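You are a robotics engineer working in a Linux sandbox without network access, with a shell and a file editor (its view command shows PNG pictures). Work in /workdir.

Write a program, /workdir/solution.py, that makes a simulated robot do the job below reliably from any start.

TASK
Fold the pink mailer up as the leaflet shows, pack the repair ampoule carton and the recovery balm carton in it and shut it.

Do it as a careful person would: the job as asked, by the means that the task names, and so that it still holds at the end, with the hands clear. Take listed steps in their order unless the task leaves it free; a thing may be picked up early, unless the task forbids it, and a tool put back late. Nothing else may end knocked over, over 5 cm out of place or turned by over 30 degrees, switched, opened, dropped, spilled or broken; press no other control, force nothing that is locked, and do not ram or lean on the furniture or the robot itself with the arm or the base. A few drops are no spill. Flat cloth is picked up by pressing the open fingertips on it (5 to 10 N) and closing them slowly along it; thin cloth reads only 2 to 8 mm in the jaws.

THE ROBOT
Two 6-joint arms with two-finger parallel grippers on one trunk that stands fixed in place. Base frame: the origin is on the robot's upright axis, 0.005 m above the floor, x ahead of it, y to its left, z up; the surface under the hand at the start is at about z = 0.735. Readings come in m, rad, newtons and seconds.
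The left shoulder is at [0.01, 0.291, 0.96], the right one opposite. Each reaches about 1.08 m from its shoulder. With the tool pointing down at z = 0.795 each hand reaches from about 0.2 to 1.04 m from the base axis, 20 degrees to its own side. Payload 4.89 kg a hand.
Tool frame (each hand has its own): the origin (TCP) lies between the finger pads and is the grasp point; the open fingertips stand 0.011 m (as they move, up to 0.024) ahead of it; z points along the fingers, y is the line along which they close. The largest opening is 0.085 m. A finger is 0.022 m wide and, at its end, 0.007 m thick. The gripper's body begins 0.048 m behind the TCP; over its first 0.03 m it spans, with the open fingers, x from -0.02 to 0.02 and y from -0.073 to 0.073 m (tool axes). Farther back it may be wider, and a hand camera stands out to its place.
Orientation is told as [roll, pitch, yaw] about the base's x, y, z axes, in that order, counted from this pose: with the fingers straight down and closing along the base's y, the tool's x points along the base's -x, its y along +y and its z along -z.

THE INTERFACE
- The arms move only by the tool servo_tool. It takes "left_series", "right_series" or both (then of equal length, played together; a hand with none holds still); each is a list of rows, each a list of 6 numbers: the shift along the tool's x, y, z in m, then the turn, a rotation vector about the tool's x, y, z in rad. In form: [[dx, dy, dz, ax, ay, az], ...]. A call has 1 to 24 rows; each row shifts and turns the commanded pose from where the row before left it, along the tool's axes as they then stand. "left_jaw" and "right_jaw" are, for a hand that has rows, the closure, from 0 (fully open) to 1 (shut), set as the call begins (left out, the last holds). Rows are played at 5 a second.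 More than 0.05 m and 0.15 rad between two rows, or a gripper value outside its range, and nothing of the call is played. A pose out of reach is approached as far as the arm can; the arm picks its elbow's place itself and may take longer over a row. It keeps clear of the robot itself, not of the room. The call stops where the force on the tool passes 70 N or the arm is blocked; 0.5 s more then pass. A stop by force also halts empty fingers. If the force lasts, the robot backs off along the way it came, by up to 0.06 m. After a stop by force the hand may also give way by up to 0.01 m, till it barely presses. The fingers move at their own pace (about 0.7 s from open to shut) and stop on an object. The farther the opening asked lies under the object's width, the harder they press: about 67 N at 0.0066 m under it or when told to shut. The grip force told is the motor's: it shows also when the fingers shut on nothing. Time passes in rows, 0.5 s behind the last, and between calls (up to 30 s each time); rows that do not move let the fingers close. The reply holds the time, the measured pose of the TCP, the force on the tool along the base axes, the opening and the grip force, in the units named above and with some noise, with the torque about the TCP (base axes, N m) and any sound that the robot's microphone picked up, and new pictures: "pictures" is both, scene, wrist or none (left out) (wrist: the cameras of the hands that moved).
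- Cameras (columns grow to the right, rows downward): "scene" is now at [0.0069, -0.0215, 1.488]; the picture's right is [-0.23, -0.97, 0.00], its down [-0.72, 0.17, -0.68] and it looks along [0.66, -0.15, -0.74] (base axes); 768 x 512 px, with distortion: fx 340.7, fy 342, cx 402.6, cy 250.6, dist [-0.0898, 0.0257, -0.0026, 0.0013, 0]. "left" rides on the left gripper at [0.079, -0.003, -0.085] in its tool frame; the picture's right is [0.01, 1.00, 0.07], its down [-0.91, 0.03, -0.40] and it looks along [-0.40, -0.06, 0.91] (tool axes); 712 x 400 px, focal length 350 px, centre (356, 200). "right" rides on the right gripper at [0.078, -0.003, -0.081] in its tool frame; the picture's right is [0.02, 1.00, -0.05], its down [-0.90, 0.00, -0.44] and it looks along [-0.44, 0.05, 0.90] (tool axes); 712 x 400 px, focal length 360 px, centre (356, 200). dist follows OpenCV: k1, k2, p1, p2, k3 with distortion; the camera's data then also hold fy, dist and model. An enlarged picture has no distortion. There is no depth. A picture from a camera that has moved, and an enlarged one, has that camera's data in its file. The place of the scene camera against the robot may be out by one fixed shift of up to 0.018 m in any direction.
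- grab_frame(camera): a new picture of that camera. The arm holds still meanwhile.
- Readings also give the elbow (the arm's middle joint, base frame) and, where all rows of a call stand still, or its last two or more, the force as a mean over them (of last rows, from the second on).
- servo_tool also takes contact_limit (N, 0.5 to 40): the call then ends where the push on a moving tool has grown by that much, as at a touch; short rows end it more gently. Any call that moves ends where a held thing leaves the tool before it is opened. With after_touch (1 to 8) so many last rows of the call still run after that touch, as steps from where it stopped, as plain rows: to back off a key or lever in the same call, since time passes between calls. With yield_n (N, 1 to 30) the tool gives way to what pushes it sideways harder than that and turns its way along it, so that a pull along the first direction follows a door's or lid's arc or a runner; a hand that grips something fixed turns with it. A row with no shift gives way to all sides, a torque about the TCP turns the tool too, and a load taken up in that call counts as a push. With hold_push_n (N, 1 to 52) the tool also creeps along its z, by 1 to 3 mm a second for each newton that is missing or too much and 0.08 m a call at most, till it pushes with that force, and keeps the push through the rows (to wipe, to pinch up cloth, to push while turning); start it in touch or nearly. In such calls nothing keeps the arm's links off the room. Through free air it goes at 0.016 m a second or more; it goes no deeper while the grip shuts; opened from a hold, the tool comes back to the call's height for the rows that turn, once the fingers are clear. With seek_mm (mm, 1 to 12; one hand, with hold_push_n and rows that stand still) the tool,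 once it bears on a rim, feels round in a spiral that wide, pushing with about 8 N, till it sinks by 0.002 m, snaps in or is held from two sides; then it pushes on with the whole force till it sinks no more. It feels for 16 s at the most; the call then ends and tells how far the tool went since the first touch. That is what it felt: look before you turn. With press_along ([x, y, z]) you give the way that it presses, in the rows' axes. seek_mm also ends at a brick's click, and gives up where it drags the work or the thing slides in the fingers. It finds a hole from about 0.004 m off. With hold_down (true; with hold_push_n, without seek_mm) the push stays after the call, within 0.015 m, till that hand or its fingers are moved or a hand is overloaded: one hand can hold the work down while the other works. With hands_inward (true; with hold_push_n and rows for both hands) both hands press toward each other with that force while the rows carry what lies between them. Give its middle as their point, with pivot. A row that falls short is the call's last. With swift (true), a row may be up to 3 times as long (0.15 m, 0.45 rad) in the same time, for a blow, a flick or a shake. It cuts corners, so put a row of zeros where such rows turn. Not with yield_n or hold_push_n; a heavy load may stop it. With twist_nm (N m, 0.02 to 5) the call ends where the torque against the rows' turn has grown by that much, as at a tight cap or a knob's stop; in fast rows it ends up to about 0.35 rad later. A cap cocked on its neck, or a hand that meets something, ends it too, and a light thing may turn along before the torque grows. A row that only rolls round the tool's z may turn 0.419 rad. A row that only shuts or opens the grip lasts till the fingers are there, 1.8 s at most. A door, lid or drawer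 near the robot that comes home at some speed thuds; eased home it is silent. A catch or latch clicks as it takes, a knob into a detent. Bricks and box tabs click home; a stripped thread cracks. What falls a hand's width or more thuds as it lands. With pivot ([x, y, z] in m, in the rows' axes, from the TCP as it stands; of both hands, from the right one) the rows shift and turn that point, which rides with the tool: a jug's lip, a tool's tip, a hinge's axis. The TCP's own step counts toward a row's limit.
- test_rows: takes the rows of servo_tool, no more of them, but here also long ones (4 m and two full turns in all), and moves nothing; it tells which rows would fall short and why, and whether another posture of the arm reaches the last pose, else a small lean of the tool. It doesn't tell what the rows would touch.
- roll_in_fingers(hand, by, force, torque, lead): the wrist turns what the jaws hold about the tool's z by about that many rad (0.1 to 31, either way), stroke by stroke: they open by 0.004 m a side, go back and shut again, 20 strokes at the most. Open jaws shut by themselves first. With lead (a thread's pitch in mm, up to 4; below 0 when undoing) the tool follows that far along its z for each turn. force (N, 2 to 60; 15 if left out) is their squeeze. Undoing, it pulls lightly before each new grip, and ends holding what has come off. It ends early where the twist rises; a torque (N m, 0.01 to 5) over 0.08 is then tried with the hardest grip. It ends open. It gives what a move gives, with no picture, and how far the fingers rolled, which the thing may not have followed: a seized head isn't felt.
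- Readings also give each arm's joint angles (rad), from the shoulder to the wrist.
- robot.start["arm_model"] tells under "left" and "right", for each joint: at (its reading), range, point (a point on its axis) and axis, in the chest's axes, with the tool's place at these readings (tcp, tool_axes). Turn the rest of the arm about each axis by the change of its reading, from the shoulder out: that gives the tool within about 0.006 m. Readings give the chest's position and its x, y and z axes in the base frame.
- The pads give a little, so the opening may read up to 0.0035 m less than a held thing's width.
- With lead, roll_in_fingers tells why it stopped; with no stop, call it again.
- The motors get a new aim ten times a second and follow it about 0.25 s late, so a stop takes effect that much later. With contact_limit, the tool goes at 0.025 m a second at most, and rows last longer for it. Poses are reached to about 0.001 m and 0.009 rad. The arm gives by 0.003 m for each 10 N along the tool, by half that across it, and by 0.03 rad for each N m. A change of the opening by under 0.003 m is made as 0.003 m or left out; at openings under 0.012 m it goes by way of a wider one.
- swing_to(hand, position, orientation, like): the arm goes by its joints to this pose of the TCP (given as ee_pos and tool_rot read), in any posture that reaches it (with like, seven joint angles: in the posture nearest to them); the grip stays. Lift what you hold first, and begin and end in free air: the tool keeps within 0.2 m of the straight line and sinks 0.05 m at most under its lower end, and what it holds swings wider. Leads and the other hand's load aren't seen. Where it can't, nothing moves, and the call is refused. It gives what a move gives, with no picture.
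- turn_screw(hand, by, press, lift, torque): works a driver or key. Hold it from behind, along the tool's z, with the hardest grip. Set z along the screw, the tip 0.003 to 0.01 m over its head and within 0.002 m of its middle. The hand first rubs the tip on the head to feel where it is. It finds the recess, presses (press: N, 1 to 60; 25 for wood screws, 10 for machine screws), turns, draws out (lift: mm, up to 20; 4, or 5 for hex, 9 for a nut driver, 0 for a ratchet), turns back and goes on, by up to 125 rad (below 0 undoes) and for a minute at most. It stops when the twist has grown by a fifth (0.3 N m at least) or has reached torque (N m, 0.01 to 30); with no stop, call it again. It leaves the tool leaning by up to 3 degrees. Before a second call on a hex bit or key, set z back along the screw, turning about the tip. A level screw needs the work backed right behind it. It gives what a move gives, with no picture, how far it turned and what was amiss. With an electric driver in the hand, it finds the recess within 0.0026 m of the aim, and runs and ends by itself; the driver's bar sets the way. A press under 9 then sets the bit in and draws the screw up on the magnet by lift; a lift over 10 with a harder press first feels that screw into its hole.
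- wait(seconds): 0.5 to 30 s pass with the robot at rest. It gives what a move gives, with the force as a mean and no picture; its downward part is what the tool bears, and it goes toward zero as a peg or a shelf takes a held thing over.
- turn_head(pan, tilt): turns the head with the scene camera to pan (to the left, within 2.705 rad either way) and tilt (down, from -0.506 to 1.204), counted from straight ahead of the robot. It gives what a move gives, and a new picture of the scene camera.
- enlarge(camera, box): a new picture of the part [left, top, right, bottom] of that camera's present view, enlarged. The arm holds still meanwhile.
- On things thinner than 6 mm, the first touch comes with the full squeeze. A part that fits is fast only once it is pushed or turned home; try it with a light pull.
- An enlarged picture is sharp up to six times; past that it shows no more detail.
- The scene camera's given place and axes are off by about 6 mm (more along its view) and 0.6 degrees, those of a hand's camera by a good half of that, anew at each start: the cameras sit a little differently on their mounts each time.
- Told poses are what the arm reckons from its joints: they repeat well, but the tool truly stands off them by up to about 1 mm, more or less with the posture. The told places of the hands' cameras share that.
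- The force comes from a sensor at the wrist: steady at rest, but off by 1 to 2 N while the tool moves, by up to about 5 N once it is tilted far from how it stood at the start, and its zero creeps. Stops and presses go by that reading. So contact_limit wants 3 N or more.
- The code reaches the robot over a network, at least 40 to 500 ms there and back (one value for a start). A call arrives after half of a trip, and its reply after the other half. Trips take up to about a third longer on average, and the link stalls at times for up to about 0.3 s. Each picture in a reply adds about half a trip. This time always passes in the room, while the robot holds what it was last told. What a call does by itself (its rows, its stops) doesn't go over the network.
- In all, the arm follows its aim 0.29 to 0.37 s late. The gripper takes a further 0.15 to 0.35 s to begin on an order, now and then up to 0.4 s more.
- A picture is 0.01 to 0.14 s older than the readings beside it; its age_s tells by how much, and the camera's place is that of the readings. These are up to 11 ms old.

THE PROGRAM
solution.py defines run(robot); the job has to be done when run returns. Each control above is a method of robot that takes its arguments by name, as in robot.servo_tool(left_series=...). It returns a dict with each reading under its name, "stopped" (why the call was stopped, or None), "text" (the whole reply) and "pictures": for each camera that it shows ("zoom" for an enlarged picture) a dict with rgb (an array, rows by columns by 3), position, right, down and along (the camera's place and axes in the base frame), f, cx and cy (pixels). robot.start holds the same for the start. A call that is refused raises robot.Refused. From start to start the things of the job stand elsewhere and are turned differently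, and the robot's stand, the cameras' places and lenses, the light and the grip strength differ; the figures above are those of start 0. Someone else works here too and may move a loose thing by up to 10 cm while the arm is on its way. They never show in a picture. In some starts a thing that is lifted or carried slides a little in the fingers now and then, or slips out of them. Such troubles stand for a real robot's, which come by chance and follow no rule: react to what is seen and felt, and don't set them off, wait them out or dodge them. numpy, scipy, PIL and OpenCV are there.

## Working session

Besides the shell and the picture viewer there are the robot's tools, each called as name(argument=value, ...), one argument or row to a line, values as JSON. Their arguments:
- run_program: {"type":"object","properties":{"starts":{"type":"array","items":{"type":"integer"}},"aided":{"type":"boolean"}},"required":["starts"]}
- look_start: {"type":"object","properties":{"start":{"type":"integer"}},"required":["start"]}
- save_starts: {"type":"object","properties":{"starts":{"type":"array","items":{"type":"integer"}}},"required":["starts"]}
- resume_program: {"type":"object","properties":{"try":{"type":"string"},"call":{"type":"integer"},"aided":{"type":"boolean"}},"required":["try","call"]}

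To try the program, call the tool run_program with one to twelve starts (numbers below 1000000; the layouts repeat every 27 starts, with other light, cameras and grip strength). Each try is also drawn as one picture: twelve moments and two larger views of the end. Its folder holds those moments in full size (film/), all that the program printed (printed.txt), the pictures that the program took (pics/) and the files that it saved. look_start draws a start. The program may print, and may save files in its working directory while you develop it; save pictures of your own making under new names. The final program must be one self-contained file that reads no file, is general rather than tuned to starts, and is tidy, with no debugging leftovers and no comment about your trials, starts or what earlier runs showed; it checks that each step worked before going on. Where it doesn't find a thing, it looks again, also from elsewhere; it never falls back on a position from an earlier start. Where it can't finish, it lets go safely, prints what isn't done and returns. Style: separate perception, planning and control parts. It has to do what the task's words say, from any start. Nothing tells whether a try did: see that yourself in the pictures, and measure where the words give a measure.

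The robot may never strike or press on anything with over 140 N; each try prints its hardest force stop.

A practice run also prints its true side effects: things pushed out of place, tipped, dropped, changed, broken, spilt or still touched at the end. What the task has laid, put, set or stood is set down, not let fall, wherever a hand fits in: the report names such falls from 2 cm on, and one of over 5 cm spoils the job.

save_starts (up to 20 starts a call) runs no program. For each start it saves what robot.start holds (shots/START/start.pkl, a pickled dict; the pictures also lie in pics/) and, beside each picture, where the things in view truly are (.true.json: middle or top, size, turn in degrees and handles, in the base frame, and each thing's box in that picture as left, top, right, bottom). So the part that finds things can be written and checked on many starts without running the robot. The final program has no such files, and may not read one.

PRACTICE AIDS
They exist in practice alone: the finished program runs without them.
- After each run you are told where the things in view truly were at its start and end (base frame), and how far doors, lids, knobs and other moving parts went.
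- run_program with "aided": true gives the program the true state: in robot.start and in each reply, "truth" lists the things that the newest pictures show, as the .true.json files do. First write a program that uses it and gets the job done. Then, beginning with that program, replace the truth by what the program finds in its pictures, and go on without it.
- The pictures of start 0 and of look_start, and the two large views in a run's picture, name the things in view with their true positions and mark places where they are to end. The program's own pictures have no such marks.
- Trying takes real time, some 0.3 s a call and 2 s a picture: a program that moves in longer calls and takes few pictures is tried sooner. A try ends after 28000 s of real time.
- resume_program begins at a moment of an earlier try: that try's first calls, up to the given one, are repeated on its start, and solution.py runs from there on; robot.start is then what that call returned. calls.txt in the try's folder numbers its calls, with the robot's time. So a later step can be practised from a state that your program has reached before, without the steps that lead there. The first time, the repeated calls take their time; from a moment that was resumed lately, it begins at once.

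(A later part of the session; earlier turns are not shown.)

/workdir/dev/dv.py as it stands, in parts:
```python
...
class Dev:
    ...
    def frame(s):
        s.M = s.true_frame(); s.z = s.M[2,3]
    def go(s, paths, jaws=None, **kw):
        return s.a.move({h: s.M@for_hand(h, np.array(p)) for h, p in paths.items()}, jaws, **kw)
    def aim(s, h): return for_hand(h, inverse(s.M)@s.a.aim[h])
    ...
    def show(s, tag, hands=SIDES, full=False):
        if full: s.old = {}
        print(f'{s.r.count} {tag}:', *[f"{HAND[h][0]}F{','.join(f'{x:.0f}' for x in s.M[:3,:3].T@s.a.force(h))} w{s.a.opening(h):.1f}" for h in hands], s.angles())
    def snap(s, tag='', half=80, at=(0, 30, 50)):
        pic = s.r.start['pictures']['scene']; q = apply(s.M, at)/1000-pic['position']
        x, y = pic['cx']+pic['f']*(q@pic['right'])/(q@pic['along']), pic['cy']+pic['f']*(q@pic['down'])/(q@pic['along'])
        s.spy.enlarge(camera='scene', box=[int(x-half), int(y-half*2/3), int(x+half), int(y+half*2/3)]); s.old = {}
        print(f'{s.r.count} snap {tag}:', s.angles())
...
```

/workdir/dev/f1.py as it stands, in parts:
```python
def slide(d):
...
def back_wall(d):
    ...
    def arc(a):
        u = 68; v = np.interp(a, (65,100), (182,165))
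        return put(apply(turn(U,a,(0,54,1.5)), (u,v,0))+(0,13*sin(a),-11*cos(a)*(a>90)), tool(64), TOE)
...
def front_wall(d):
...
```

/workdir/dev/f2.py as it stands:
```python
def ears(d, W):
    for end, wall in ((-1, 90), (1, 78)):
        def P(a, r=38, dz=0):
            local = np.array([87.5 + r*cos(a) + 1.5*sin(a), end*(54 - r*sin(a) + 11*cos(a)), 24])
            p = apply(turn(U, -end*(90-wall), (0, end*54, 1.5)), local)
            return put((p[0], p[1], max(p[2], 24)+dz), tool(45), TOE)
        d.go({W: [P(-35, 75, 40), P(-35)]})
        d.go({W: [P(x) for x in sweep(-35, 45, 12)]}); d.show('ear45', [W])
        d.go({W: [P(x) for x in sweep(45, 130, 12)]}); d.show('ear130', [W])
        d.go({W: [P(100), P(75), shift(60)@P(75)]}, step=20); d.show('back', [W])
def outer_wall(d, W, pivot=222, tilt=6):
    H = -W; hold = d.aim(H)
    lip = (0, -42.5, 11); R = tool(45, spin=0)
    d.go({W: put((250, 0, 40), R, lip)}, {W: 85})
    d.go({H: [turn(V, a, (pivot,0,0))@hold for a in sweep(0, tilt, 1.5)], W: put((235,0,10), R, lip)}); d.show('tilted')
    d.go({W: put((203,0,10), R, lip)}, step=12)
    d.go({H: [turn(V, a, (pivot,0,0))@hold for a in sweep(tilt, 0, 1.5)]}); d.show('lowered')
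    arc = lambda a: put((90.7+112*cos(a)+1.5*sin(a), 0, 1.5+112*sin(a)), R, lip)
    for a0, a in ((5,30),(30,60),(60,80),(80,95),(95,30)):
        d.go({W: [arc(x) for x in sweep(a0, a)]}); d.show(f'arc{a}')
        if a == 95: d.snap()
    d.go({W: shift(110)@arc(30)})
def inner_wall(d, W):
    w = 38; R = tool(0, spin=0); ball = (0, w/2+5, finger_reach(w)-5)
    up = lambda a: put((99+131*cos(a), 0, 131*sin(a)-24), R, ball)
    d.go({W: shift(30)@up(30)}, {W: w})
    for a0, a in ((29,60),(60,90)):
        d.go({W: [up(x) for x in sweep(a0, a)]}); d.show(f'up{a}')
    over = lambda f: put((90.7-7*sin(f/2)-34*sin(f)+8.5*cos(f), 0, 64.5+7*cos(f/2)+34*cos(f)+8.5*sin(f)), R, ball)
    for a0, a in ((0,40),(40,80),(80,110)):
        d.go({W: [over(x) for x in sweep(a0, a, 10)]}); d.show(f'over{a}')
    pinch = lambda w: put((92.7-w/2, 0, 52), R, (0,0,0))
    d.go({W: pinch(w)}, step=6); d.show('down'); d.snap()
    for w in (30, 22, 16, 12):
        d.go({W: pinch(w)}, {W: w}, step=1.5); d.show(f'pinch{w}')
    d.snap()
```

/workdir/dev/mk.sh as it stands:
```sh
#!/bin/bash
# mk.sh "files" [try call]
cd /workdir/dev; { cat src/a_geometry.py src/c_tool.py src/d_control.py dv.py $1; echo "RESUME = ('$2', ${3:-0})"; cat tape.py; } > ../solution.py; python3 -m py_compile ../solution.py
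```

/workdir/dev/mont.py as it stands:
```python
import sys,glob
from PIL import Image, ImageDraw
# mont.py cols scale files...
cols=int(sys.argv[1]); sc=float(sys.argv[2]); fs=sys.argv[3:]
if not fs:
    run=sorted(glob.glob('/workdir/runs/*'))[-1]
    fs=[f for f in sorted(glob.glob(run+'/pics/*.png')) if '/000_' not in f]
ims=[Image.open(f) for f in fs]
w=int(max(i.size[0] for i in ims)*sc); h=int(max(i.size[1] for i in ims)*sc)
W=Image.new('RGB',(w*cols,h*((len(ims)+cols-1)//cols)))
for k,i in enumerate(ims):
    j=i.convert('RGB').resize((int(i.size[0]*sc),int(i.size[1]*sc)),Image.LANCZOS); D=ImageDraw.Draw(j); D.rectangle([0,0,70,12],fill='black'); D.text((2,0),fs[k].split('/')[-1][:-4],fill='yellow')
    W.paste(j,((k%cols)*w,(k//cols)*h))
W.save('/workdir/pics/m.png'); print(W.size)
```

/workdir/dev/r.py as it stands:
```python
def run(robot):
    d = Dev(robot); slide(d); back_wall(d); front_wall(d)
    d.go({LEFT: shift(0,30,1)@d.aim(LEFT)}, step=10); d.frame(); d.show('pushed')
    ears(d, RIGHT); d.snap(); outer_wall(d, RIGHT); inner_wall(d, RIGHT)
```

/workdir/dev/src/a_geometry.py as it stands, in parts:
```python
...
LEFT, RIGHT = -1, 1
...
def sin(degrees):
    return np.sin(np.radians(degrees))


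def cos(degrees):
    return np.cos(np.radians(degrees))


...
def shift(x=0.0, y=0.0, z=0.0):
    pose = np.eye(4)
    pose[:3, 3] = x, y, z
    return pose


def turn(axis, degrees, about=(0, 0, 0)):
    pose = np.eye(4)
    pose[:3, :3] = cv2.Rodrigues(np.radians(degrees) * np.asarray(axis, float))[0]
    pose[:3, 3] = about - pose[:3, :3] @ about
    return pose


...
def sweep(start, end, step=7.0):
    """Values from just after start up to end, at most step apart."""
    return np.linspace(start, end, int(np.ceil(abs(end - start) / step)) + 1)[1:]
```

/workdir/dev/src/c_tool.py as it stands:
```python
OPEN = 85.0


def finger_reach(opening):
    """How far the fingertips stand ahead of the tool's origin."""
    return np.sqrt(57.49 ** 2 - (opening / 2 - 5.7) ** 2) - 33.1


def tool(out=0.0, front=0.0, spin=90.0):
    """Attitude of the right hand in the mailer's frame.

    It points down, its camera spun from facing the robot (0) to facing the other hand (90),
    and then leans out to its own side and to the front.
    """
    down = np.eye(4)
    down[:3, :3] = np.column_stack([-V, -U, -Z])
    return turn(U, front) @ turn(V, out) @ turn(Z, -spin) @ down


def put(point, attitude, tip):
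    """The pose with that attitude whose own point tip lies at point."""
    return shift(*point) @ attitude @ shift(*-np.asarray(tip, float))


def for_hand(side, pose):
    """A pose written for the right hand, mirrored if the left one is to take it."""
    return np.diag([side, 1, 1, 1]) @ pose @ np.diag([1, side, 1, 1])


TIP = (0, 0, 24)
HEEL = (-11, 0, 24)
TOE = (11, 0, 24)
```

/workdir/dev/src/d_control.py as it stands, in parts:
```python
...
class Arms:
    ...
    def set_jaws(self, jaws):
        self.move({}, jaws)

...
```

resume_program(
  try="018_start0",
  call=41,
  aided=true,
)

```text
start 0: the program ran to its end; ended at 127 s after 34 calls; force stops 0; side effects: care box front is still touched; picture: runs/019_start0/film.png
truly, at the start (base frame, m): pink mailer middle [0.665, -0.172, 0.736], turned -99.0 degrees; repair ampoule carton middle [0.768, 0.091, 0.744], turned -83.0 degrees; pink mailer inside top [0.669, -0.173, 0.738], turned -99.0 degrees; recovery balm carton middle [0.621, -0.568, 0.744], turned -71.0 degrees; pink mailer left front ear middle [0.601, -0.049, 0.736], turned to -0.0 degrees (shut 90.0, open 0.0); pink mailer left inner wall middle [0.697, 0.017, 0.736], turned to 0.0 degrees (shut 90.0, open 0.0); pink mailer left wall top middle [0.691, -0.017, 0.736], turned to 0.0 degrees (shut 90.0, open 0.0); pink mailer left outer wall middle [0.685, -0.051, 0.736], turned to -0.0 degrees (shut 90.0, open 0.0); pink mailer right inner wall middle [0.634, -0.361, 0.736], turned to 0.0 degrees (shut 90.0, open 0.0); pink mailer right wall top middle [0.639, -0.328, 0.736], turned to 0.0 degrees (shut 90.0, open 0.0); pink mailer front wall middle [0.581, -0.158, 0.736], turned to 0.0 degrees (shut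 90.0, open 0.0); pink mailer right outer wall middle [0.645, -0.293, 0.736], turned to -0.0 degrees (shut 90.0, open 0.0); pink mailer right front ear middle [0.564, -0.268, 0.736], turned to -0.0 degrees (shut 90.0, open 0.0); pink mailer left back ear middle [0.767, -0.076, 0.736], turned to 0.0 degrees (shut 90.0, open 0.0); pink mailer right back ear middle [0.73, -0.296, 0.736], turned to 0.0 degrees (shut 90.0, open 0.0); pink mailer right lid wing middle [0.816, -0.301, 0.736], turned to 0.0 degrees (shut 90.0, open 0.0)
truly, at the end (base frame, m): pink mailer middle [0.629, -0.184, 0.736], turned -102.0 degrees; pink mailer inside top [0.633, -0.184, 0.738], turned -102.0 degrees; recovery balm carton middle [0.621, -0.568, 0.744], turned -71.0 degrees; pink mailer right front ear middle [0.577, -0.272, 0.766], turned to 65.4 degrees (shut 90.0, open 0.0); pink mailer right back ear middle [0.653, -0.289, 0.772], turned to 63.8 degrees (shut 90.0, open 0.0); pink mailer front wall middle [0.576, -0.172, 0.767], turned to 89.7 degrees (shut 90.0, open 0.0); pink mailer right outer wall middle [0.604, -0.303, 0.736], turned to 0.0 degrees (shut 90.0, open 0.0); pink mailer left front ear middle [0.599, -0.064, 0.766], turned to 1.3 degrees (shut 90.0, open 0.0); pink mailer right wall top middle [0.597, -0.337, 0.737], turned to 20.5 degrees (shut 90.0, open 0.0); pink mailer back wall middle [0.694, -0.197, 0.766], turned to 68.2 degrees (shut 90.0, open 0.0); pink mailer left outer wall middle [0.654, -0.064, 0.736], turned to 0.2 degrees (shut 90.0, open 0.0); pink mailer right inner wall middle [0.59, -0.369, 0.749], turned to -1.0 degrees (shut 90.0, open 0.0); pink mailer left wall top middle [0.661, -0.03, 0.737], turned to 1.1 degrees (shut 90.0, open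 0.0); pink mailer left back ear middle [0.716, -0.088, 0.764], turned to -0.7 degrees (shut 90.0, open 0.0); pink mailer lid middle [0.724, -0.203, 0.843], turned to 0.1 degrees (shut 90.0, open 0.0); pink mailer left inner wall middle [0.668, 0.004, 0.738], turned to 1.0 degrees (shut 90.0, open 0.0)
truly, parts that move: pink mailer left front ear turns from 90 (shut) to 0 (open) degrees: -0 at the start, -0 to 1.7 on the way, 1.3 at the end; pink mailer left inner wall turns from 90 (shut) to 0 (open) degrees: 0 at the start, 0 to 1.1 on the way, 1 at the end; pink mailer left wall top turns from 90 (shut) to 0 (open) degrees: 0 at the start, 0 to 1.3 on the way, 1.1 at the end; pink mailer left outer wall turns from 90 (shut) to 0 (open) degrees: -0 at the start, -0 to 2.4 on the way, 0.2 at the end; pink mailer right inner wall turns from 90 (shut) to 0 (open) degrees: 0 at the start, -1 to 13.6 on the way, -1 at the end; pink mailer right wall top turns from 90 (shut) to 0 (open) degrees: 0 at the start, 0 to 27.5 on the way, 20.5 at the end; pink mailer front wall turns from 90 (shut) to 0 (open) degrees: 0 at the start, -3.5 to 120.3 on the way, 89.7 at the end; pink mailer right outer wall turns from 90 (shut) to 0 (open) degrees: -0 at the start, -0.2 to 12.1 on the way, 0 at the end
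41 snap : BW=69 FW=90 LFE=1 RWing=20 @1,-1,-0 y0.1 t0
42 pushed: lF2,0,8 w2.7 rF-1,-0,-0 w0.0 BW=68 @-0,0,-0 y-0.0 t0
44 ear45: rF-0,-1,0 w0.0 RFE=41 @-1,2,-0 y0.6 t0
45 ear130: rF0,0,0 w0.0 RFE=130 @-0,1,-0 y0.2 t0
46 back: rF-1,0,-0 w0.0 RFE=65 @0,1,-0 y0.1 t0
48 ear45: rF1,1,0 w0.0 BW=80 RBE=44 @0,-0,-0 y-0.2 t0
49 ear130: rF0,-0,0 w0.0 BW=76 RBE=128 @-0,1,-0 y0.2 t0
50 back: rF-1,-0,-0 w0.0 BW=71 RBE=64 @-0,1,-0 y-0.0 t0
51 snap : BW=71 FW=90 LFE=1 RBE=64 RFE=65 RWing=20 @-0,1,-0 y-0.0 t0
53 tilted: lF1,1,2 w3.3 rF-0,0,-0 w85.2 FW=84 LOW=2 LWT=1 @-1,0,17 y0.1 t7
55 lowered: lF2,2,6 w3.3 rF-0,0,-0 w85.2 FW=90 LOW=1 RIW=4 ROW=8 RWT=5 @-0,1,-0 y0.1 t0
56 arc30: lF1,1,6 w3.3 rF-0,0,-2 w85.2 FW=88 RIW=14 ROW=12 RWT=28 @0,3,1 y0.2 t0
57 arc60: lF3,2,9 w3.3 rF-0,0,-0 w85.2 BW=70 FW=89 RIW=-1 ROW=0 RWT=20 @0,2,-0 y0.2 t0
58 arc80: lF1,2,4 w3.3 rF-1,0,-0 w85.2  @0,1,-0 y0.2 t0
59 arc95: lF1,0,10 w2.7 rF-0,0,0 w85.2  @0,1,-0 y0.2 t0
60 snap : BW=70 FW=90 LFE=1 LWT=1 RBE=64 RFE=65 RWing=20 @-0,1,-0 y0.1 t0
61 arc30: lF4,1,10 w2.7 rF-1,0,0 w85.2 RIW=-1 RWT=20 @-0,1,-0 y0.1 t0
64 up60: lF0,1,5 w2.7 rF-0,0,-0 w38.4  @0,1,-0 y0.1 t0
65 up90: lF-0,-1,11 w2.7 rF0,-0,0 w38.4 BW=69 @0,1,-0 y0.1 t0
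66 over40: lF2,2,5 w2.7 rF0,-0,-0 w38.4  @-0,1,-0 y0.1 t0
67 over80: lF2,-0,11 w2.7 rF-0,-0,0 w38.4  @-0,1,-0 y0.1 t0
68 over110: lF3,2,7 w2.7 rF0,-0,1 w38.4  @-0,1,-0 y0.1 t0
69 down: lF-0,1,7 w2.7 rF-0,0,0 w38.4  @0,1,-0 y0.1 t0
70 snap : BW=68 FW=90 LFE=1 LWT=1 RBE=64 RFE=65 RIW=-1 RWing=20 RWT=20 @-0,1,-0 y0.1 t0
71 pinch30: lF2,0,10 w2.7 rF-0,0,0 w30.3  @0,1,-0 y0.1 t0
72 pinch22: lF-0,-1,10 w2.7 rF-0,0,0 w22.5  @-0,1,-0 y0.1 t0
73 pinch16: lF2,1,9 w2.7 rF0,-0,0 w16.5  @-0,1,-0 y0.1 t0
74 pinch12: lF-0,0,8 w2.7 rF0,0,0 w12.3  @-0,1,-0 y0.1 t0
75 snap : BW=68 FW=90 LFE=1 LWT=1 RBE=64 RFE=65 RIW=-1 RWing=20 RWT=20 @-0,1,-0 y0.1 t0
```

```bash
cd /workdir/dev && python3 - <<'E'
s=open('f2.py').read()
s=s.replace("""        d.go({W: [P(x) for x in sweep(-35, 45, 12)]}); d.show('ear45', [W])
        d.go({W: [P(x) for x in sweep(45, 130, 12)]}); d.show('ear130', [W])
        d.go({W: [P(100), P(75), shift(60)@P(75)]}, step=20)""","""        d.go({W: [P(x) for x in sweep(-35, 139, 12)]}); d.show('ear', [W])
        d.go({W: [P(x) for x in [*sweep(139, 60, 20), *sweep(60, 139, 16), 139]*2]}); d.show('ear', [W])
        d.go({W: [P(100), P(70), shift(60)@P(70)]}, step=20)""")
s=s.replace("""    for a0, a in ((5,30),(30,60),(60,80),(80,95),(95,30)):
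        d.go({W: [arc(x) for x in sweep(a0, a)]}); d.show(f'arc{a}')
        if a == 95: d.snap()""","""    d.go({H: [lean(hold, a) for a in sweep(90, 65)]}); d.hold = hold
    for a0, a in ((5,30),(30,60),(60,80),(80,100),(100,30)):
        d.go({W: [arc(x) for x in sweep(a0, a)]}); d.show(f'arc{a}')
        if a == 100: d.snap()""")
s=s.replace("def ears","def lean(hold, a): return turn(U, 90-a, (0,-54,1.5))@hold\ndef ears")
s=s.replace("""    for a0, a in ((29,60),(60,90)):
        d.go({W: [up(x) for x in sweep(a0, a)]}); d.show(f'up{a}')""","""    for a0, a in ((29,60),(60,90)):
        d.go({W: [up(x) for x in sweep(a0, a)]}); d.show(f'up{a}')
    d.go({-W: [lean(d.hold, a) for a in sweep(65, 91)]}); d.show('upright')""")
open('f2.py','w').write(s)
E
./mk.sh "f1.py f2.py r.py" 019_start0 42
```

```text
(no output)
```

resume_program(
  try="019_start0",
  call=42,
  aided=true,
)

```text
start 0: the program ran to its end; ended at 140 s after 35 calls; force stops 0; side effects: care box front is still touched; care box right side is still touched; care box right inner is still touched; picture: runs/020_start0/film.png
truly, at the start (base frame, m): pink mailer middle [0.665, -0.172, 0.736], turned -99.0 degrees; repair ampoule carton middle [0.768, 0.091, 0.744], turned -83.0 degrees; pink mailer inside top [0.669, -0.173, 0.738], turned -99.0 degrees; recovery balm carton middle [0.621, -0.568, 0.744], turned -71.0 degrees; pink mailer left front ear middle [0.601, -0.049, 0.736], turned to -0.0 degrees (shut 90.0, open 0.0); pink mailer left inner wall middle [0.697, 0.017, 0.736], turned to 0.0 degrees (shut 90.0, open 0.0); pink mailer left wall top middle [0.691, -0.017, 0.736], turned to 0.0 degrees (shut 90.0, open 0.0); pink mailer left outer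 wall middle [0.685, -0.051, 0.736], turned to -0.0 degrees (shut 90.0, open 0.0); pink mailer right inner wall middle [0.634, -0.361, 0.736], turned to 0.0 degrees (shut 90.0, open 0.0); pink mailer right wall top middle [0.639, -0.328, 0.736], turned to 0.0 degrees (shut 90.0, open 0.0); pink mailer front wall middle [0.581, -0.158, 0.736], turned to 0.0 degrees (shut 90.0, open 0.0); pink mailer right outer wall middle [0.645, -0.293, 0.736], turned to -0.0 degrees (shut 90.0, open 0.0); pink mailer right front ear middle [0.564, -0.268, 0.736], turned to -0.0 degrees (shut 90.0, open 0.0); pink mailer left back ear middle [0.767, -0.076, 0.736], turned to 0.0 degrees (shut 90.0, open 0.0); pink mailer right back ear middle [0.73, -0.296, 0.736], turned to 0.0 degrees (shut 90.0, open 0.0); pink mailer right lid wing middle [0.816, -0.301, 0.736], turned to 0.0 degrees (shut 90.0, open 0.0)
truly, at the end (base frame, m): pink mailer middle [0.63, -0.183, 0.737], turned -102.0 degrees; pink mailer inside top [0.634, -0.184, 0.738], turned -102.0 degrees; recovery balm carton middle [0.621, -0.568, 0.744], turned -71.0 degrees; pink mailer right wall top middle [0.612, -0.27, 0.802], turned to 45.1 degrees (shut 90.0, open 0.0); pink mailer right inner wall middle [0.614, -0.258, 0.775], turned to 117.2 degrees (shut 90.0, open 0.0); pink mailer right outer wall middle [0.611, -0.272, 0.768], turned to 89.8 degrees (shut 90.0, open 0.0); pink mailer right front ear middle [0.583, -0.263, 0.766], turned to 89.5 degrees (shut 90.0, open 0.0); pink mailer right back ear middle [0.656, -0.278, 0.774], turned to 89.4 degrees (shut 90.0, open 0.0); pink mailer front wall middle [0.577, -0.172, 0.768], turned to 90.5 degrees (shut 90.0, open 0.0); pink mailer left front ear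 middle [0.6, -0.063, 0.767], turned to 1.3 degrees (shut 90.0, open 0.0); pink mailer right lid wing middle [0.703, -0.302, 0.844], turned to 20.0 degrees (shut 90.0, open 0.0); pink mailer back wall middle [0.696, -0.197, 0.765], turned to 64.9 degrees (shut 90.0, open 0.0); pink mailer left outer wall middle [0.654, -0.063, 0.737], turned to 0.4 degrees (shut 90.0, open 0.0); pink mailer left wall top middle [0.662, -0.029, 0.738], turned to 1.2 degrees (shut 90.0, open 0.0); pink mailer lid middle [0.73, -0.204, 0.841], turned to 0.0 degrees (shut 90.0, open 0.0); pink mailer left back ear middle [0.718, -0.088, 0.764], turned to -0.7 degrees (shut 90.0, open 0.0)
truly, parts that move: pink mailer left front ear turns from 90 (shut) to 0 (open) degrees: -0 at the start, -0 to 1.3 on the way, 1.3 at the end; pink mailer left inner wall turns from 90 (shut) to 0 (open) degrees: 0 at the start, 0 to 1.1 on the way, 1.1 at the end; pink mailer left wall top turns from 90 (shut) to 0 (open) degrees: 0 at the start, 0 to 1.3 on the way, 1.2 at the end; pink mailer left outer wall turns from 90 (shut) to 0 (open) degrees: -0 at the start, -0 to 2.4 on the way, 0.4 at the end; pink mailer right inner wall turns from 90 (shut) to 0 (open) degrees: 0 at the start, 0 to 117.3 on the way, 117.2 at the end; pink mailer right wall top turns from 90 (shut) to 0 (open) degrees: 0 at the start, 0 to 63.3 on the way, 45.1 at the end; pink mailer front wall turns from 90 (shut) to 0 (open) degrees: 0 at the start, 0 to 90.7 on the way, 90.5 at the end; pink mailer right outer wall turns from 90 (shut) to 0 (open) degrees: -0 at the start, -0 to 92.2 on the way, 89.8 at the end
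42 pushed: lF2,0,8 w2.7 rF-1,-0,-0 w0.0 BW=68 @-0,0,-0 y-0.0 t0
44 ear: rF0,0,0 w0.0 RFE=138 @-0,1,-0 y0.1 t0
45 ear: rF0,1,-0 w0.0 RFE=137 @-0,1,-0 y0.0 t0
46 back: rF-1,0,-0 w0.0 RFE=74 @-0,1,-0 y0.1 t0
48 ear: rF1,-1,-1 w0.0 BW=76 RBE=134 @-1,1,-0 y0.3 t0
49 ear: rF0,-0,-0 w0.0 BW=68 RBE=131 RWing=21 @-1,1,-0 y0.6 t0
50 back: rF-1,-0,0 w0.0 BW=68 RBE=71 RWing=20 @0,1,-0 y0.1 t0
51 snap : BW=68 FW=90 LFE=1 RBE=71 RFE=74 RWing=20 @0,1,-0 y0.2 t0
53 tilted: lF1,1,1 w3.3 rF-1,-0,-0 w85.2 FW=84 LIW=1 LOW=2 LWT=1 @-1,1,17 y-0.0 t8
55 lowered: lF2,2,7 w2.7 rF-0,-0,-0 w85.2 FW=90 LOW=1 RIW=4 ROW=8 RWT=4 @-0,1,-0 y0.1 t0
57 arc30: lF1,0,7 w3.3 rF-0,-0,-1 w85.2 FW=65 RIW=7 ROW=25 RWT=8 @-1,1,-0 y0.3 t0
58 arc60: lF1,0,7 w3.3 rF-0,0,-1 w85.2 ROW=54 @-1,1,-0 y0.5 t0
59 arc80: lF1,0,7 w3.3 rF0,-0,0 w85.2 BW=66 RBE=81 RFE=81 ROW=74 @-1,1,-0 y0.4 t0
60 arc100: lF-1,-1,9 w3.3 rF1,0,-0 w85.2 RBE=94 RFE=94 RIW=8 ROW=92 RWT=10 @-1,2,-0 y0.5 t0
61 snap : BW=66 FW=65 LFE=1 LWT=1 RBE=94 RFE=94 RIW=8 RWing=20 ROW=92 RWT=10 @-1,2,-0 y0.6 t0
62 arc30: lF2,-1,10 w3.3 rF-1,-0,0 w85.2 LIW=1 RBE=71 RFE=74 RIW=1 ROW=43 RWT=1 @0,1,-0 y0.2 t0
65 up60: lF2,-0,8 w3.3 rF0,0,0 w38.4 RBE=74 ROW=60 @-0,1,-0 y0.2 t0
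66 up90: lF1,1,7 w3.3 rF1,0,-0 w38.4 RBE=88 RFE=88 RIW=4 ROW=88 RWT=5 @-1,1,-0 y0.3 t0
67 upright: lF-0,0,7 w3.3 rF1,0,0 w38.4 FW=91 RFE=89 @0,1,-0 y-0.2 t0
68 over40: lF-2,1,4 w2.7 rF2,0,1 w38.4 RBE=91 RIW=13 ROW=90 RWT=21 @-1,1,-0 y-0.0 t0
69 over80: lF0,-0,9 w2.7 rF1,0,2 w38.4 RBE=94 RWT=55 @-1,1,-0 y0.1 t0
70 over110: lF1,1,6 w2.7 rF1,-1,7 w38.7 RBE=96 RIW=35 RWT=63 @-0,1,-0 y0.1 t0
71 down: lF-1,2,3 w2.7 rF6,-1,14 w39.6 BW=64 RBE=93 RIW=92 RWT=53 @-1,2,-0 y0.2 t0
72 snap : BW=64 FW=90 LFE=1 LWT=1 RBE=93 RFE=90 RIW=93 RWing=20 ROW=90 RWT=52 @-1,2,-0 y0.2 t0
73 pinch30: lF-3,1,5 w2.7 rF4,-2,15 w32.7 RBE=91 RIW=105 RWT=48 @-2,1,-0 y0.3 t0
74 pinch22: lF-2,1,5 w2.7 rF2,-0,16 w24.3 RBE=89 RIW=108 ROW=89 RWT=46 @-2,1,-0 y0.3 t0
75 pinch16: lF-2,1,4 w2.7 rF0,1,16 w20.4 RIW=115 RWT=44 @-1,2,-0 y0.3 t0
76 pinch12: lF-1,1,6 w2.7 rF-3,1,14 w18.3 RIW=117 @-1,2,1 y0.2 t0
77 snap : BW=65 FW=90 LFE=1 LWT=1 RBE=89 RFE=90 RIW=117 RWing=20 ROW=90 RWT=45 @-1,2,1 y0.2 t0
```

```bash
cd /workdir/dev && python3 - <<'E'
s=open('f2.py').read()
s=s[:s.index("    d.go({H: [lean(hold, a) for a in sweep(90, 65)]})")]+'''    d.go({H: [lean(hold, a) for a in sweep(90, 65)]})
    d.go({W: [arc(x) for x in sweep(5, 100)]}); d.show('up')
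    d.go({W: [*[arc(x) for x in sweep(100, 30, 10)], shift(110)@arc(30)]})
    d.go({H: [lean(hold, a) for a in sweep(65, 90)]}); d.show('upright')
def grip(r=59): return put((45,-54,1.5+r), tool(50), (0,0,0))
def let_go(d, H):
    d.a.set_jaws({H: 30}); d.go({H: shift(z=70)@d.aim(H)})
def swap(d, W):
    p = d.aim(W); p[2,3] = 150
    d.go({W: [p, grip(140)]}, {W: 30}); d.go({W: grip()}, step=25); d.a.set_jaws({W: 0}); d.show('both')
    let_go(d, -W); d.show('swapped')
def press_ears(d, H):
    w = 26; R = tool(15); corner = (0, w/2+6.5, finger_reach(w))
    P = lambda a, r, u: put((u, 54-r*sin(a), 1.5+r*cos(a)), R, corner)
    p = d.aim(H); p[2,3] = 150
    d.go({H: [p, P(11, 130, 98), P(11, 72, 98)]}, {H: w})
    d.go({H: P(11, 61.5, 98)}, step=3); d.show('touch')
    for a, u in ((18, 90), (25, 86), (33.5, 85)):
        d.go({H: P(a, 61, u)}, step=3); d.show(f'drag{a}')
    d.go({H: shift(z=-3)@d.aim(H)}, step=2); d.show('press'); d.snap()
def inner_wall(d, W):
    w = 38; R = tool(0, spin=0); ball = (0, w/2+5, finger_reach(w)-5)
    up = lambda a: put((99+131*cos(a), 0, 131*sin(a)-24), R, ball)
    d.go({W: [shift(30,0,100)@up(30), shift(30)@up(30)]}, {W: w})
    d.go({W: [up(x) for x in sweep(29, 90)]}); d.show('up')
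    over = lambda f: put((90.7-7*sin(f/2)-34*sin(f)+8.5*cos(f), 0, 64.5+7*cos(f/2)+34*cos(f)+8.5*sin(f)), R, ball)
    for a0, a in ((0,40),(40,80),(80,110)):
        d.go({W: [over(x) for x in sweep(a0, a, 10)]}); d.show(f'over{a}')
    pinch = lambda w: put((92.7-w/2, 0, 52), R, (0,0,0))
    d.go({W: pinch(w)}, step=6); d.show('down'); d.snap()
    for w in (30, 22, 16, 12, 8):
        d.go({W: pinch(w)}, {W: w}, step=1.5); d.show(f'pinch{w}')
    d.snap()
'''
open('f2.py','w').write(s)
E
cat > r.py <<'E'
def run(robot):
    d = Dev(robot); slide(d); back_wall(d); front_wall(d)
    d.go({LEFT: shift(0,30,1)@d.aim(LEFT)}, step=10); d.frame(); d.show('pushed')
    ears(d, RIGHT); d.snap(); swap(d, RIGHT); ears(d, LEFT); outer_wall(d, LEFT); swap(d, LEFT); outer_wall(d, RIGHT, 92, 8.5)
    press_ears(d, RIGHT); let_go(d, LEFT); d.show('free'); inner_wall(d, LEFT)
E
sed -i 's/d.go({W: put((250, 0, 40), R, lip)}, {W: 85})/d.go({W: [put((250, 0, z), R, lip) for z in (110, 40)]}, {W: 85})/' f2.py
./mk.sh "f1.py f2.py r.py" 020_start0 51
```

```text
(no output)
```

resume_program(
  try="020_start0",
  call=51,
  aided=true,
)

```text
start 0: the program ran to its end; ended at 217 s after 56 calls; force stops 0; side effects: care box right front ear is still touched; care box right back ear is still touched; care box left side is still touched; care box left inner is still touched; care box right dust is still touched; picture: runs/021_start0/film.png
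truly, at the start (base frame, m): pink mailer middle [0.665, -0.172, 0.736], turned -99.0 degrees; repair ampoule carton middle [0.768, 0.091, 0.744], turned -83.0 degrees; pink mailer inside top [0.669, -0.173, 0.738], turned -99.0 degrees; recovery balm carton middle [0.621, -0.568, 0.744], turned -71.0 degrees; pink mailer left front ear middle [0.601, -0.049, 0.736], turned to -0.0 degrees (shut 90.0, open 0.0); pink mailer left inner wall middle [0.697, 0.017, 0.736], turned to 0.0 degrees (shut 90.0, open 0.0); pink mailer left wall top middle [0.691, -0.017, 0.736], turned to 0.0 degrees (shut 90.0, open 0.0); pink mailer left outer wall middle [0.685, -0.051, 0.736], turned to -0.0 degrees (shut 90.0, open 0.0); pink mailer right inner wall middle [0.634, -0.361, 0.736], turned to 0.0 degrees (shut 90.0, open 0.0); pink mailer right wall top middle [0.639, -0.328, 0.736], turned to 0.0 degrees (shut 90.0, open 0.0); pink mailer front wall middle [0.581, -0.158, 0.736], turned to 0.0 degrees (shut 90.0, open 0.0); pink mailer right outer wall middle [0.645, -0.293, 0.736], turned to -0.0 degrees (shut 90.0, open 0.0); pink mailer right front ear middle [0.564, -0.268, 0.736], turned to -0.0 degrees (shut 90.0, open 0.0); pink mailer left back ear middle [0.767, -0.076, 0.736], turned to 0.0 degrees (shut 90.0, open 0.0); pink mailer right back ear middle [0.73, -0.296, 0.736], turned to 0.0 degrees (shut 90.0, open 0.0); pink mailer right lid wing middle [0.816, -0.301, 0.736], turned to 0.0 degrees (shut 90.0, open 0.0)
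truly, at the end (base frame, m): pink mailer middle [0.629, -0.183, 0.736], turned -102.0 degrees; repair ampoule carton middle [0.768, 0.091, 0.744], turned -83.0 degrees; pink mailer inside top [0.633, -0.184, 0.738], turned -102.0 degrees; recovery balm carton middle [0.621, -0.568, 0.744], turned -71.0 degrees; pink mailer left wall top middle [0.647, -0.098, 0.8], turned to 70.7 degrees (shut 90.0, open 0.0); pink mailer left inner wall middle [0.646, -0.101, 0.77], turned to 109.4 degrees (shut 90.0, open 0.0); pink mailer left outer wall middle [0.648, -0.094, 0.768], turned to 90.0 degrees (shut 90.0, open 0.0); pink mailer left front ear middle [0.617, -0.091, 0.767], turned to 89.5 degrees (shut 90.0, open 0.0); pink mailer right back ear middle [0.644, -0.276, 0.769], turned to 88.8 degrees (shut 90.0, open 0.0); pink mailer right front ear middle [0.581, -0.265, 0.767], turned to 85.3 degrees (shut 90.0, open 0.0); pink mailer right outer wall middle [0.606, -0.297, 0.755], turned to 36.6 degrees (shut 90.0, open 0.0); pink mailer right wall top middle [0.6, -0.324, 0.776], turned to 1.1 degrees (shut 90.0, open 0.0); pink mailer right lid wing middle [0.673, -0.297, 0.851], turned to 10.5 degrees (shut 90.0, open 0.0); pink mailer right inner wall middle [0.595, -0.351, 0.797], turned to 1.2 degrees (shut 90.0, open 0.0); pink mailer front wall middle [0.576, -0.172, 0.767], turned to 89.0 degrees (shut 90.0, open 0.0); pink mailer back wall middle [0.686, -0.195, 0.768], turned to 83.3 degrees (shut 90.0, open 0.0)
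truly, parts that move: pink mailer left front ear turns from 90 (shut) to 0 (open) degrees: -0 at the start, -0 to 167.2 on the way, 89.5 at the end; pink mailer left inner wall turns from 90 (shut) to 0 (open) degrees: 0 at the start, 0 to 109.5 on the way, 109.4 at the end; pink mailer left wall top turns from 90 (shut) to 0 (open) degrees: 0 at the start, 0 to 97.1 on the way, 70.7 at the end; pink mailer left outer wall turns from 90 (shut) to 0 (open) degrees: -0 at the start, -0 to 93.6 on the way, 90 at the end; pink mailer right inner wall turns from 90 (shut) to 0 (open) degrees: 0 at the start, 0 to 8.3 on the way, 1.2 at the end; pink mailer right wall top turns from 90 (shut) to 0 (open) degrees: 0 at the start, 0 to 9.8 on the way, 1.1 at the end; pink mailer front wall turns from 90 (shut) to 0 (open) degrees: 0 at the start, 0 to 91.1 on the way, 89 at the end; pink mailer right outer wall turns from 90 (shut) to 0 (open) degrees: -0 at the start, -0 to 92.1 on the way, 36.6 at the end
 y-0.0 t0
64 back: lF1,1,1 w30.0 LBE=79 LFE=71 @0,1,1 y0.2 t0
66 tilted: lF1,1,2 w84.9 rF-1,0,0 w2.7 FW=82 ROW=6 @2,-0,17 y0.3 t10
68 lowered: lF1,1,1 w84.9 rF-1,0,1 w2.7 FW=89 LIW=3 LOW=7 LWT=3 ROW=1 @0,1,1 y0.0 t0
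70 up: lF-0,2,2 w84.9 rF-0,0,2 w2.7 FW=65 LBE=97 LFE=98 LIW=7 LOW=94 LWT=8 @1,1,-0 y-0.1 t0
72 upright: lF2,1,2 w84.9 rF-1,-1,1 w3.3 FW=89 LBE=79 LFE=90 LIW=1 LOW=43 LWT=1 @0,1,-0 y0.0 t0
75 both: lF1,3,2 w3.3 rF-0,-1,1 w2.7  @0,1,-0 y-0.0 t0
77 swapped: lF1,2,2 w2.7 rF-1,0,0 w30.0  @1,0,-0 y0.0 t0
79 tilted: lF2,1,2 w2.7 rF-1,0,0 w85.2  @-2,0,14 y-0.0 t8
81 lowered: lF1,2,3 w2.7 rF-1,-0,-1 w85.2 RIW=3 ROW=8 RWT=4 @-0,1,1 y-0.2 t0
83 up: lF1,-1,8 w2.7 rF1,0,0 w85.2 FW=64 RBE=94 RFE=94 RIW=8 ROW=92 RWT=10 @-1,1,-0 y-0.0 t0
85 upright: lF2,-1,12 w3.3 rF-0,-0,-0 w85.2 BW=63 FW=90 RBE=71 RFE=84 RIW=1 ROW=37 RWT=1 @0,0,-0 y-0.4 t0
87 touch: lF1,1,5 w2.7 rF0,-1,4 w25.5  @-1,1,-0 y-0.0 t0
88 drag18: lF3,1,7 w2.7 rF1,-1,3 w26.1 BW=71 RBE=81 @-1,1,-0 y-0.1 t0
89 drag25: lF-1,1,5 w2.7 rF0,-1,4 w26.1 BW=78 RBE=87 RWing=15 @-1,1,-0 y0.0 t0
90 drag33.5: lF0,1,6 w2.7 rF1,-1,6 w25.5 BW=83 L=-3 RBE=89 RWing=10 @-1,1,-0 y0.3 t0
91 press: lF-0,2,5 w2.7 rF0,-1,11 w26.1 LOW=42 RWing=9 @-0,1,-0 y0.2 t0
92 snap : BW=84 FW=90 LFE=90 LIW=1 LOW=42 LWT=1 L=-3 RBE=89 RFE=85 RIW=1 RWing=9 ROW=37 RWT=1 @-0,1,-0 y0.2 t0
94 free: lF1,1,1 w30.0 rF-1,-1,10 w26.1  @-0,1,-0 y0.2 t0
96 up: lF-1,0,1 w38.1 rF-1,-0,9 w26.1 LIW=4 LOW=88 LWT=4 RBE=92 RFE=87 RWing=7 @2,1,-0 y0.3 t0
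97 over40: lF-2,-1,1 w38.1 rF1,-0,10 w26.1 LIW=13 LOW=90 LWT=20 @1,1,1 y0.2 t1
98 over80: lF-2,1,3 w38.4 rF-1,-0,10 w26.1 LWT=55 @2,1,-0 y0.3 t0
99 over110: lF-1,-0,3 w38.4 rF-0,-1,10 w26.1 LIW=10 LWT=93 @2,1,-0 y0.3 t0
100 down: lF1,0,3 w38.4 rF-0,-0,9 w26.1 BW=85 LIW=50 LWT=96 RWing=6 @2,1,-0 y0.3 t0
101 snap : BW=85 FW=91 LFE=90 LIW=49 LOW=90 LWT=95 RBE=92 RFE=88 RIW=1 RWing=6 ROW=37 RWT=1 @2,1,-0 y0.3 t0
102 pinch30: lF3,1,0 w30.0 rF-0,-1,9 w26.7 LIW=54 LWT=97 @2,1,-0 y0.3 t0
103 pinch22: lF3,1,-0 w22.5 rF-0,-1,9 w26.7 LIW=64 @2,1,-0 y0.3 t0
104 pinch16: lF2,-0,2 w20.1 rF-0,-0,8 w26.7 LIW=76 LOW=89 LWT=89 RBE=90 RFE=86 @-1,1,1 y0.3 t0
  !105 STOP stopped in row 2 (left hand): the held thing left the tool; the comman
105 pinch12: lF-1,0,0 w10.8 rF1,-1,4 w25.5 BW=84 FW=89 LIW=110 LOW=90 LWT=69 RWing=10 @0,1,-0 y0.3 t0
106 pinch8: lF-1,-0,0 w9.3 rF1,-1,5 w25.5 LWT=71 RBE=89 RFE=85 @-1,1,-0 y0.3 t0
107 snap : BW=83 FW=89 LFE=90 LIW=109 LOW=90 LWT=71 RBE=89 RFE=85 RIW=1 RWing=10 ROW=37 RWT=1 @-1,1,-0 y0.3 t0
```

```bash
cd /workdir && head -14 runs/021_start0/printed.txt | cut -c1-220; python3 dev/mont.py 3 0.62; python3 - <<'E'
import pickle
f=open('/workdir/runs/021_start0/tape.pkl','rb'); pickle.load(f)
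for i in range(1,107):
    n,k,r=pickle.load(f)
    if i==105: print(r['text'], r.keys())
E
```

```text
51 snap : BW=68 FW=90 LFE=1 RBE=71 RFE=74 RWing=20 @0,1,-0 y0.2 t0
54 both: lF1,-1,8 w2.7 rF-2,1,0 w2.7  @0,1,-0 y0.1 t0
56 swapped: lF1,1,1 w30.0 rF-1,0,0 w2.7  @0,1,-0 y0.2 t0
58 ear: lF-1,3,1 w30.0 LFE=166 @0,0,-0 y0.4 t0
59 ear: lF-1,3,3 w30.0 LFE=167 @0,0,1 y0.5 t0
60 back: lF1,1,2 w30.0 LFE=90 @0,1,1 y0.1 t0
62 ear: lF0,1,2 w30.0 BW=66 LBE=147 @1,1,1 y-0.2 t1
63 ear: lF-0,0,2 w30.0 BW=62 LBE=145 @1,1,1 y-0.0 t0
64 back: lF1,1,1 w30.0 LBE=79 LFE=71 @0,1,1 y0.2 t0
66 tilted: lF1,1,2 w84.9 rF-1,0,0 w2.7 FW=82 ROW=6 @2,-0,17 y0.3 t10
68 lowered: lF1,1,1 w84.9 rF-1,0,1 w2.7 FW=89 LIW=3 LOW=7 LWT=3 ROW=1 @0,1,1 y0.0 t0
70 up: lF-0,2,2 w84.9 rF-0,0,2 w2.7 FW=65 LBE=97 LFE=98 LIW=7 LOW=94 LWT=8 @1,1,-0 y-0.1 t0
72 upright: lF2,1,2 w84.9 rF-1,-1,1 w3.3 FW=89 LBE=79 LFE=90 LIW=1 LOW=43 LWT=1 @0,1,-0 y0.0 t0
75 both: lF1,3,2 w3.3 rF-0,-1,1 w2.7  @0,1,-0 y-0.0 t0
(1428, 634)
time_s: 215.1
left_ee_pos: [0.6462, -0.0982, 0.7842]
left_tool_rot: [0.001, 0.002, -0.208]
left_force: [0.2, 0.5, 0.1]
left_moment: [0.05, -0.02, 0.02]
left_width: 0.0108
left_grasp_force: 0.1
left_joint angles: [0.552, 0.901, 0.0, 1.199, 2.096, 1.573, 0.344]
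left_elbow: [0.3399, 0.2391, 1.2241]
right_ee_pos: [0.611, -0.2719, 0.8122]
right_tool_rot: [0.011, 0.261, -1.778]
right_force: [-1.1, -0.7, 4.5]
right_moment: [-0.02, -0.03, 0.0]
right_width: 0.0255
right_grasp_force: 0.0
right_joint angles: [-0.087, 0.433, 0.0, 2.025, 2.501, 1.312, 1.698]
right_elbow: [0.238, -0.429, 1.3459]
left joints allow a turn about the tool's z of: [3.316, -2.618]
chest position: [-0.0001, -0.0, 0.96]
chest axes: [[1.0, 0.0, 0.0001], [0.0, 1.0, -0.0001], [-0.0001, 0.0001, 1.0]]
head pan, tilt: [-0.227, 0.829]
stopped in row 2 (left hand): the held thing left the tool; the commanded pose is now the measured one dict_keys(['stopped', 'text', 'time_s', 'left_ee_pos', 'left_tool_rot', 'left_force', 'left_moment', 'left_width', 'left_grasp_force', 'left_joint angles', 'left_elbow', 'right_ee_pos', 'right_tool_rot', 'right_force', 'right_moment', 'right_width', 'right_grasp_force', 'right_joint angles', 'right_elbow', "left joints allow a turn about the tool's z of", 'chest position', 'chest axes', 'head pan, tilt', 'stopped in row 2 (left hand)', 'truth', 'pictures'])
```

View /workdir/pics/m.png

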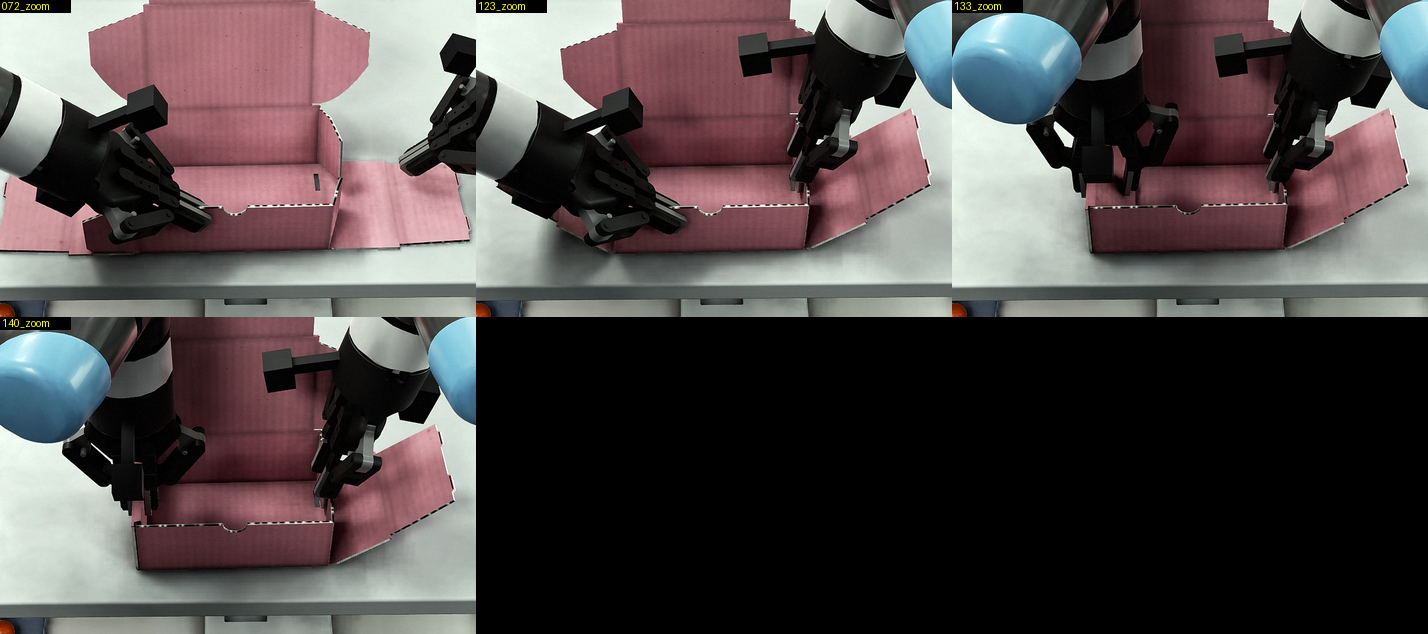

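```bash
cd /workdir && for r in 012 013 014; do echo == $r; grep -n "14[0-9]\|15[0-9]" runs/${r}_start0/printed.txt | cut -c1-230 | tail -8; done
```

```text
== 012
10:12 a140: r [64.1  0.3 33.9] F[ 2.8 -0.4  1.7] RIW=1 ROW=139 RWT=16 @[0.9 0.2 2.2] -100.0 0
12:14 a160: r [58.1  1.1 30.8] F[14.3 -7.8 31.3] LOW=1 RBE=1 RIW=1 ROW=143 RWT=16 @[-1.2  0.8  2.2] -100.0 0
13:16 snap : LOW=1 RBE=1 RIW=1 ROW=143 RWT=16 @[-1.2  0.8  2.2] -100.0 0
15:18 a170: r [58.2  1.7 29.1] F[ 24.4 -10.9  47.3] RBE=1 RIW=1 ROW=143 RWT=16 @[-3.5  2.4  2.2] -99.0 0
== 013
12:press 142.3(21.3) 83.4(-0.9)
13:press 142.2(20.5) 84.1(-0.6)
14:press 142.2(19.7) 84.4(-0.9)
15:press 142.2(20.1) 84.6(-0.7)
22:press 142.5(32.2) 84.6(-0.8)
25:press wait 140.0(6.6) 84.6(-0.9)
== 014
```

```bash
cd /workdir/dev && cat >> r.py <<'E'
    W = LEFT; R = tool(0, spin=0)
    for w in (13, 18, 26):
        d.go({W: put((87.3,0,52), R, (0,0,0))}, {W: w}); d.show(f'open{w}')
    d.go({W: put((87,0,105), R, (0,0,0))}); d.a.set_jaws({W: 0})
    for z in (70, 68, 66, 64, 62, 60, 56, 80):
        d.go({W: put((84,0,z), R, TIP)}, step=4); d.show(f'top{z}')
    d.go({RIGHT: shift(0,-10,60)@d.aim(RIGHT), W: put((184,0,150), R, TIP)}, step=10); d.snap()
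E
./mk.sh "f1.py f2.py r.py" 021_start0 107
```

```text
(no output)
```

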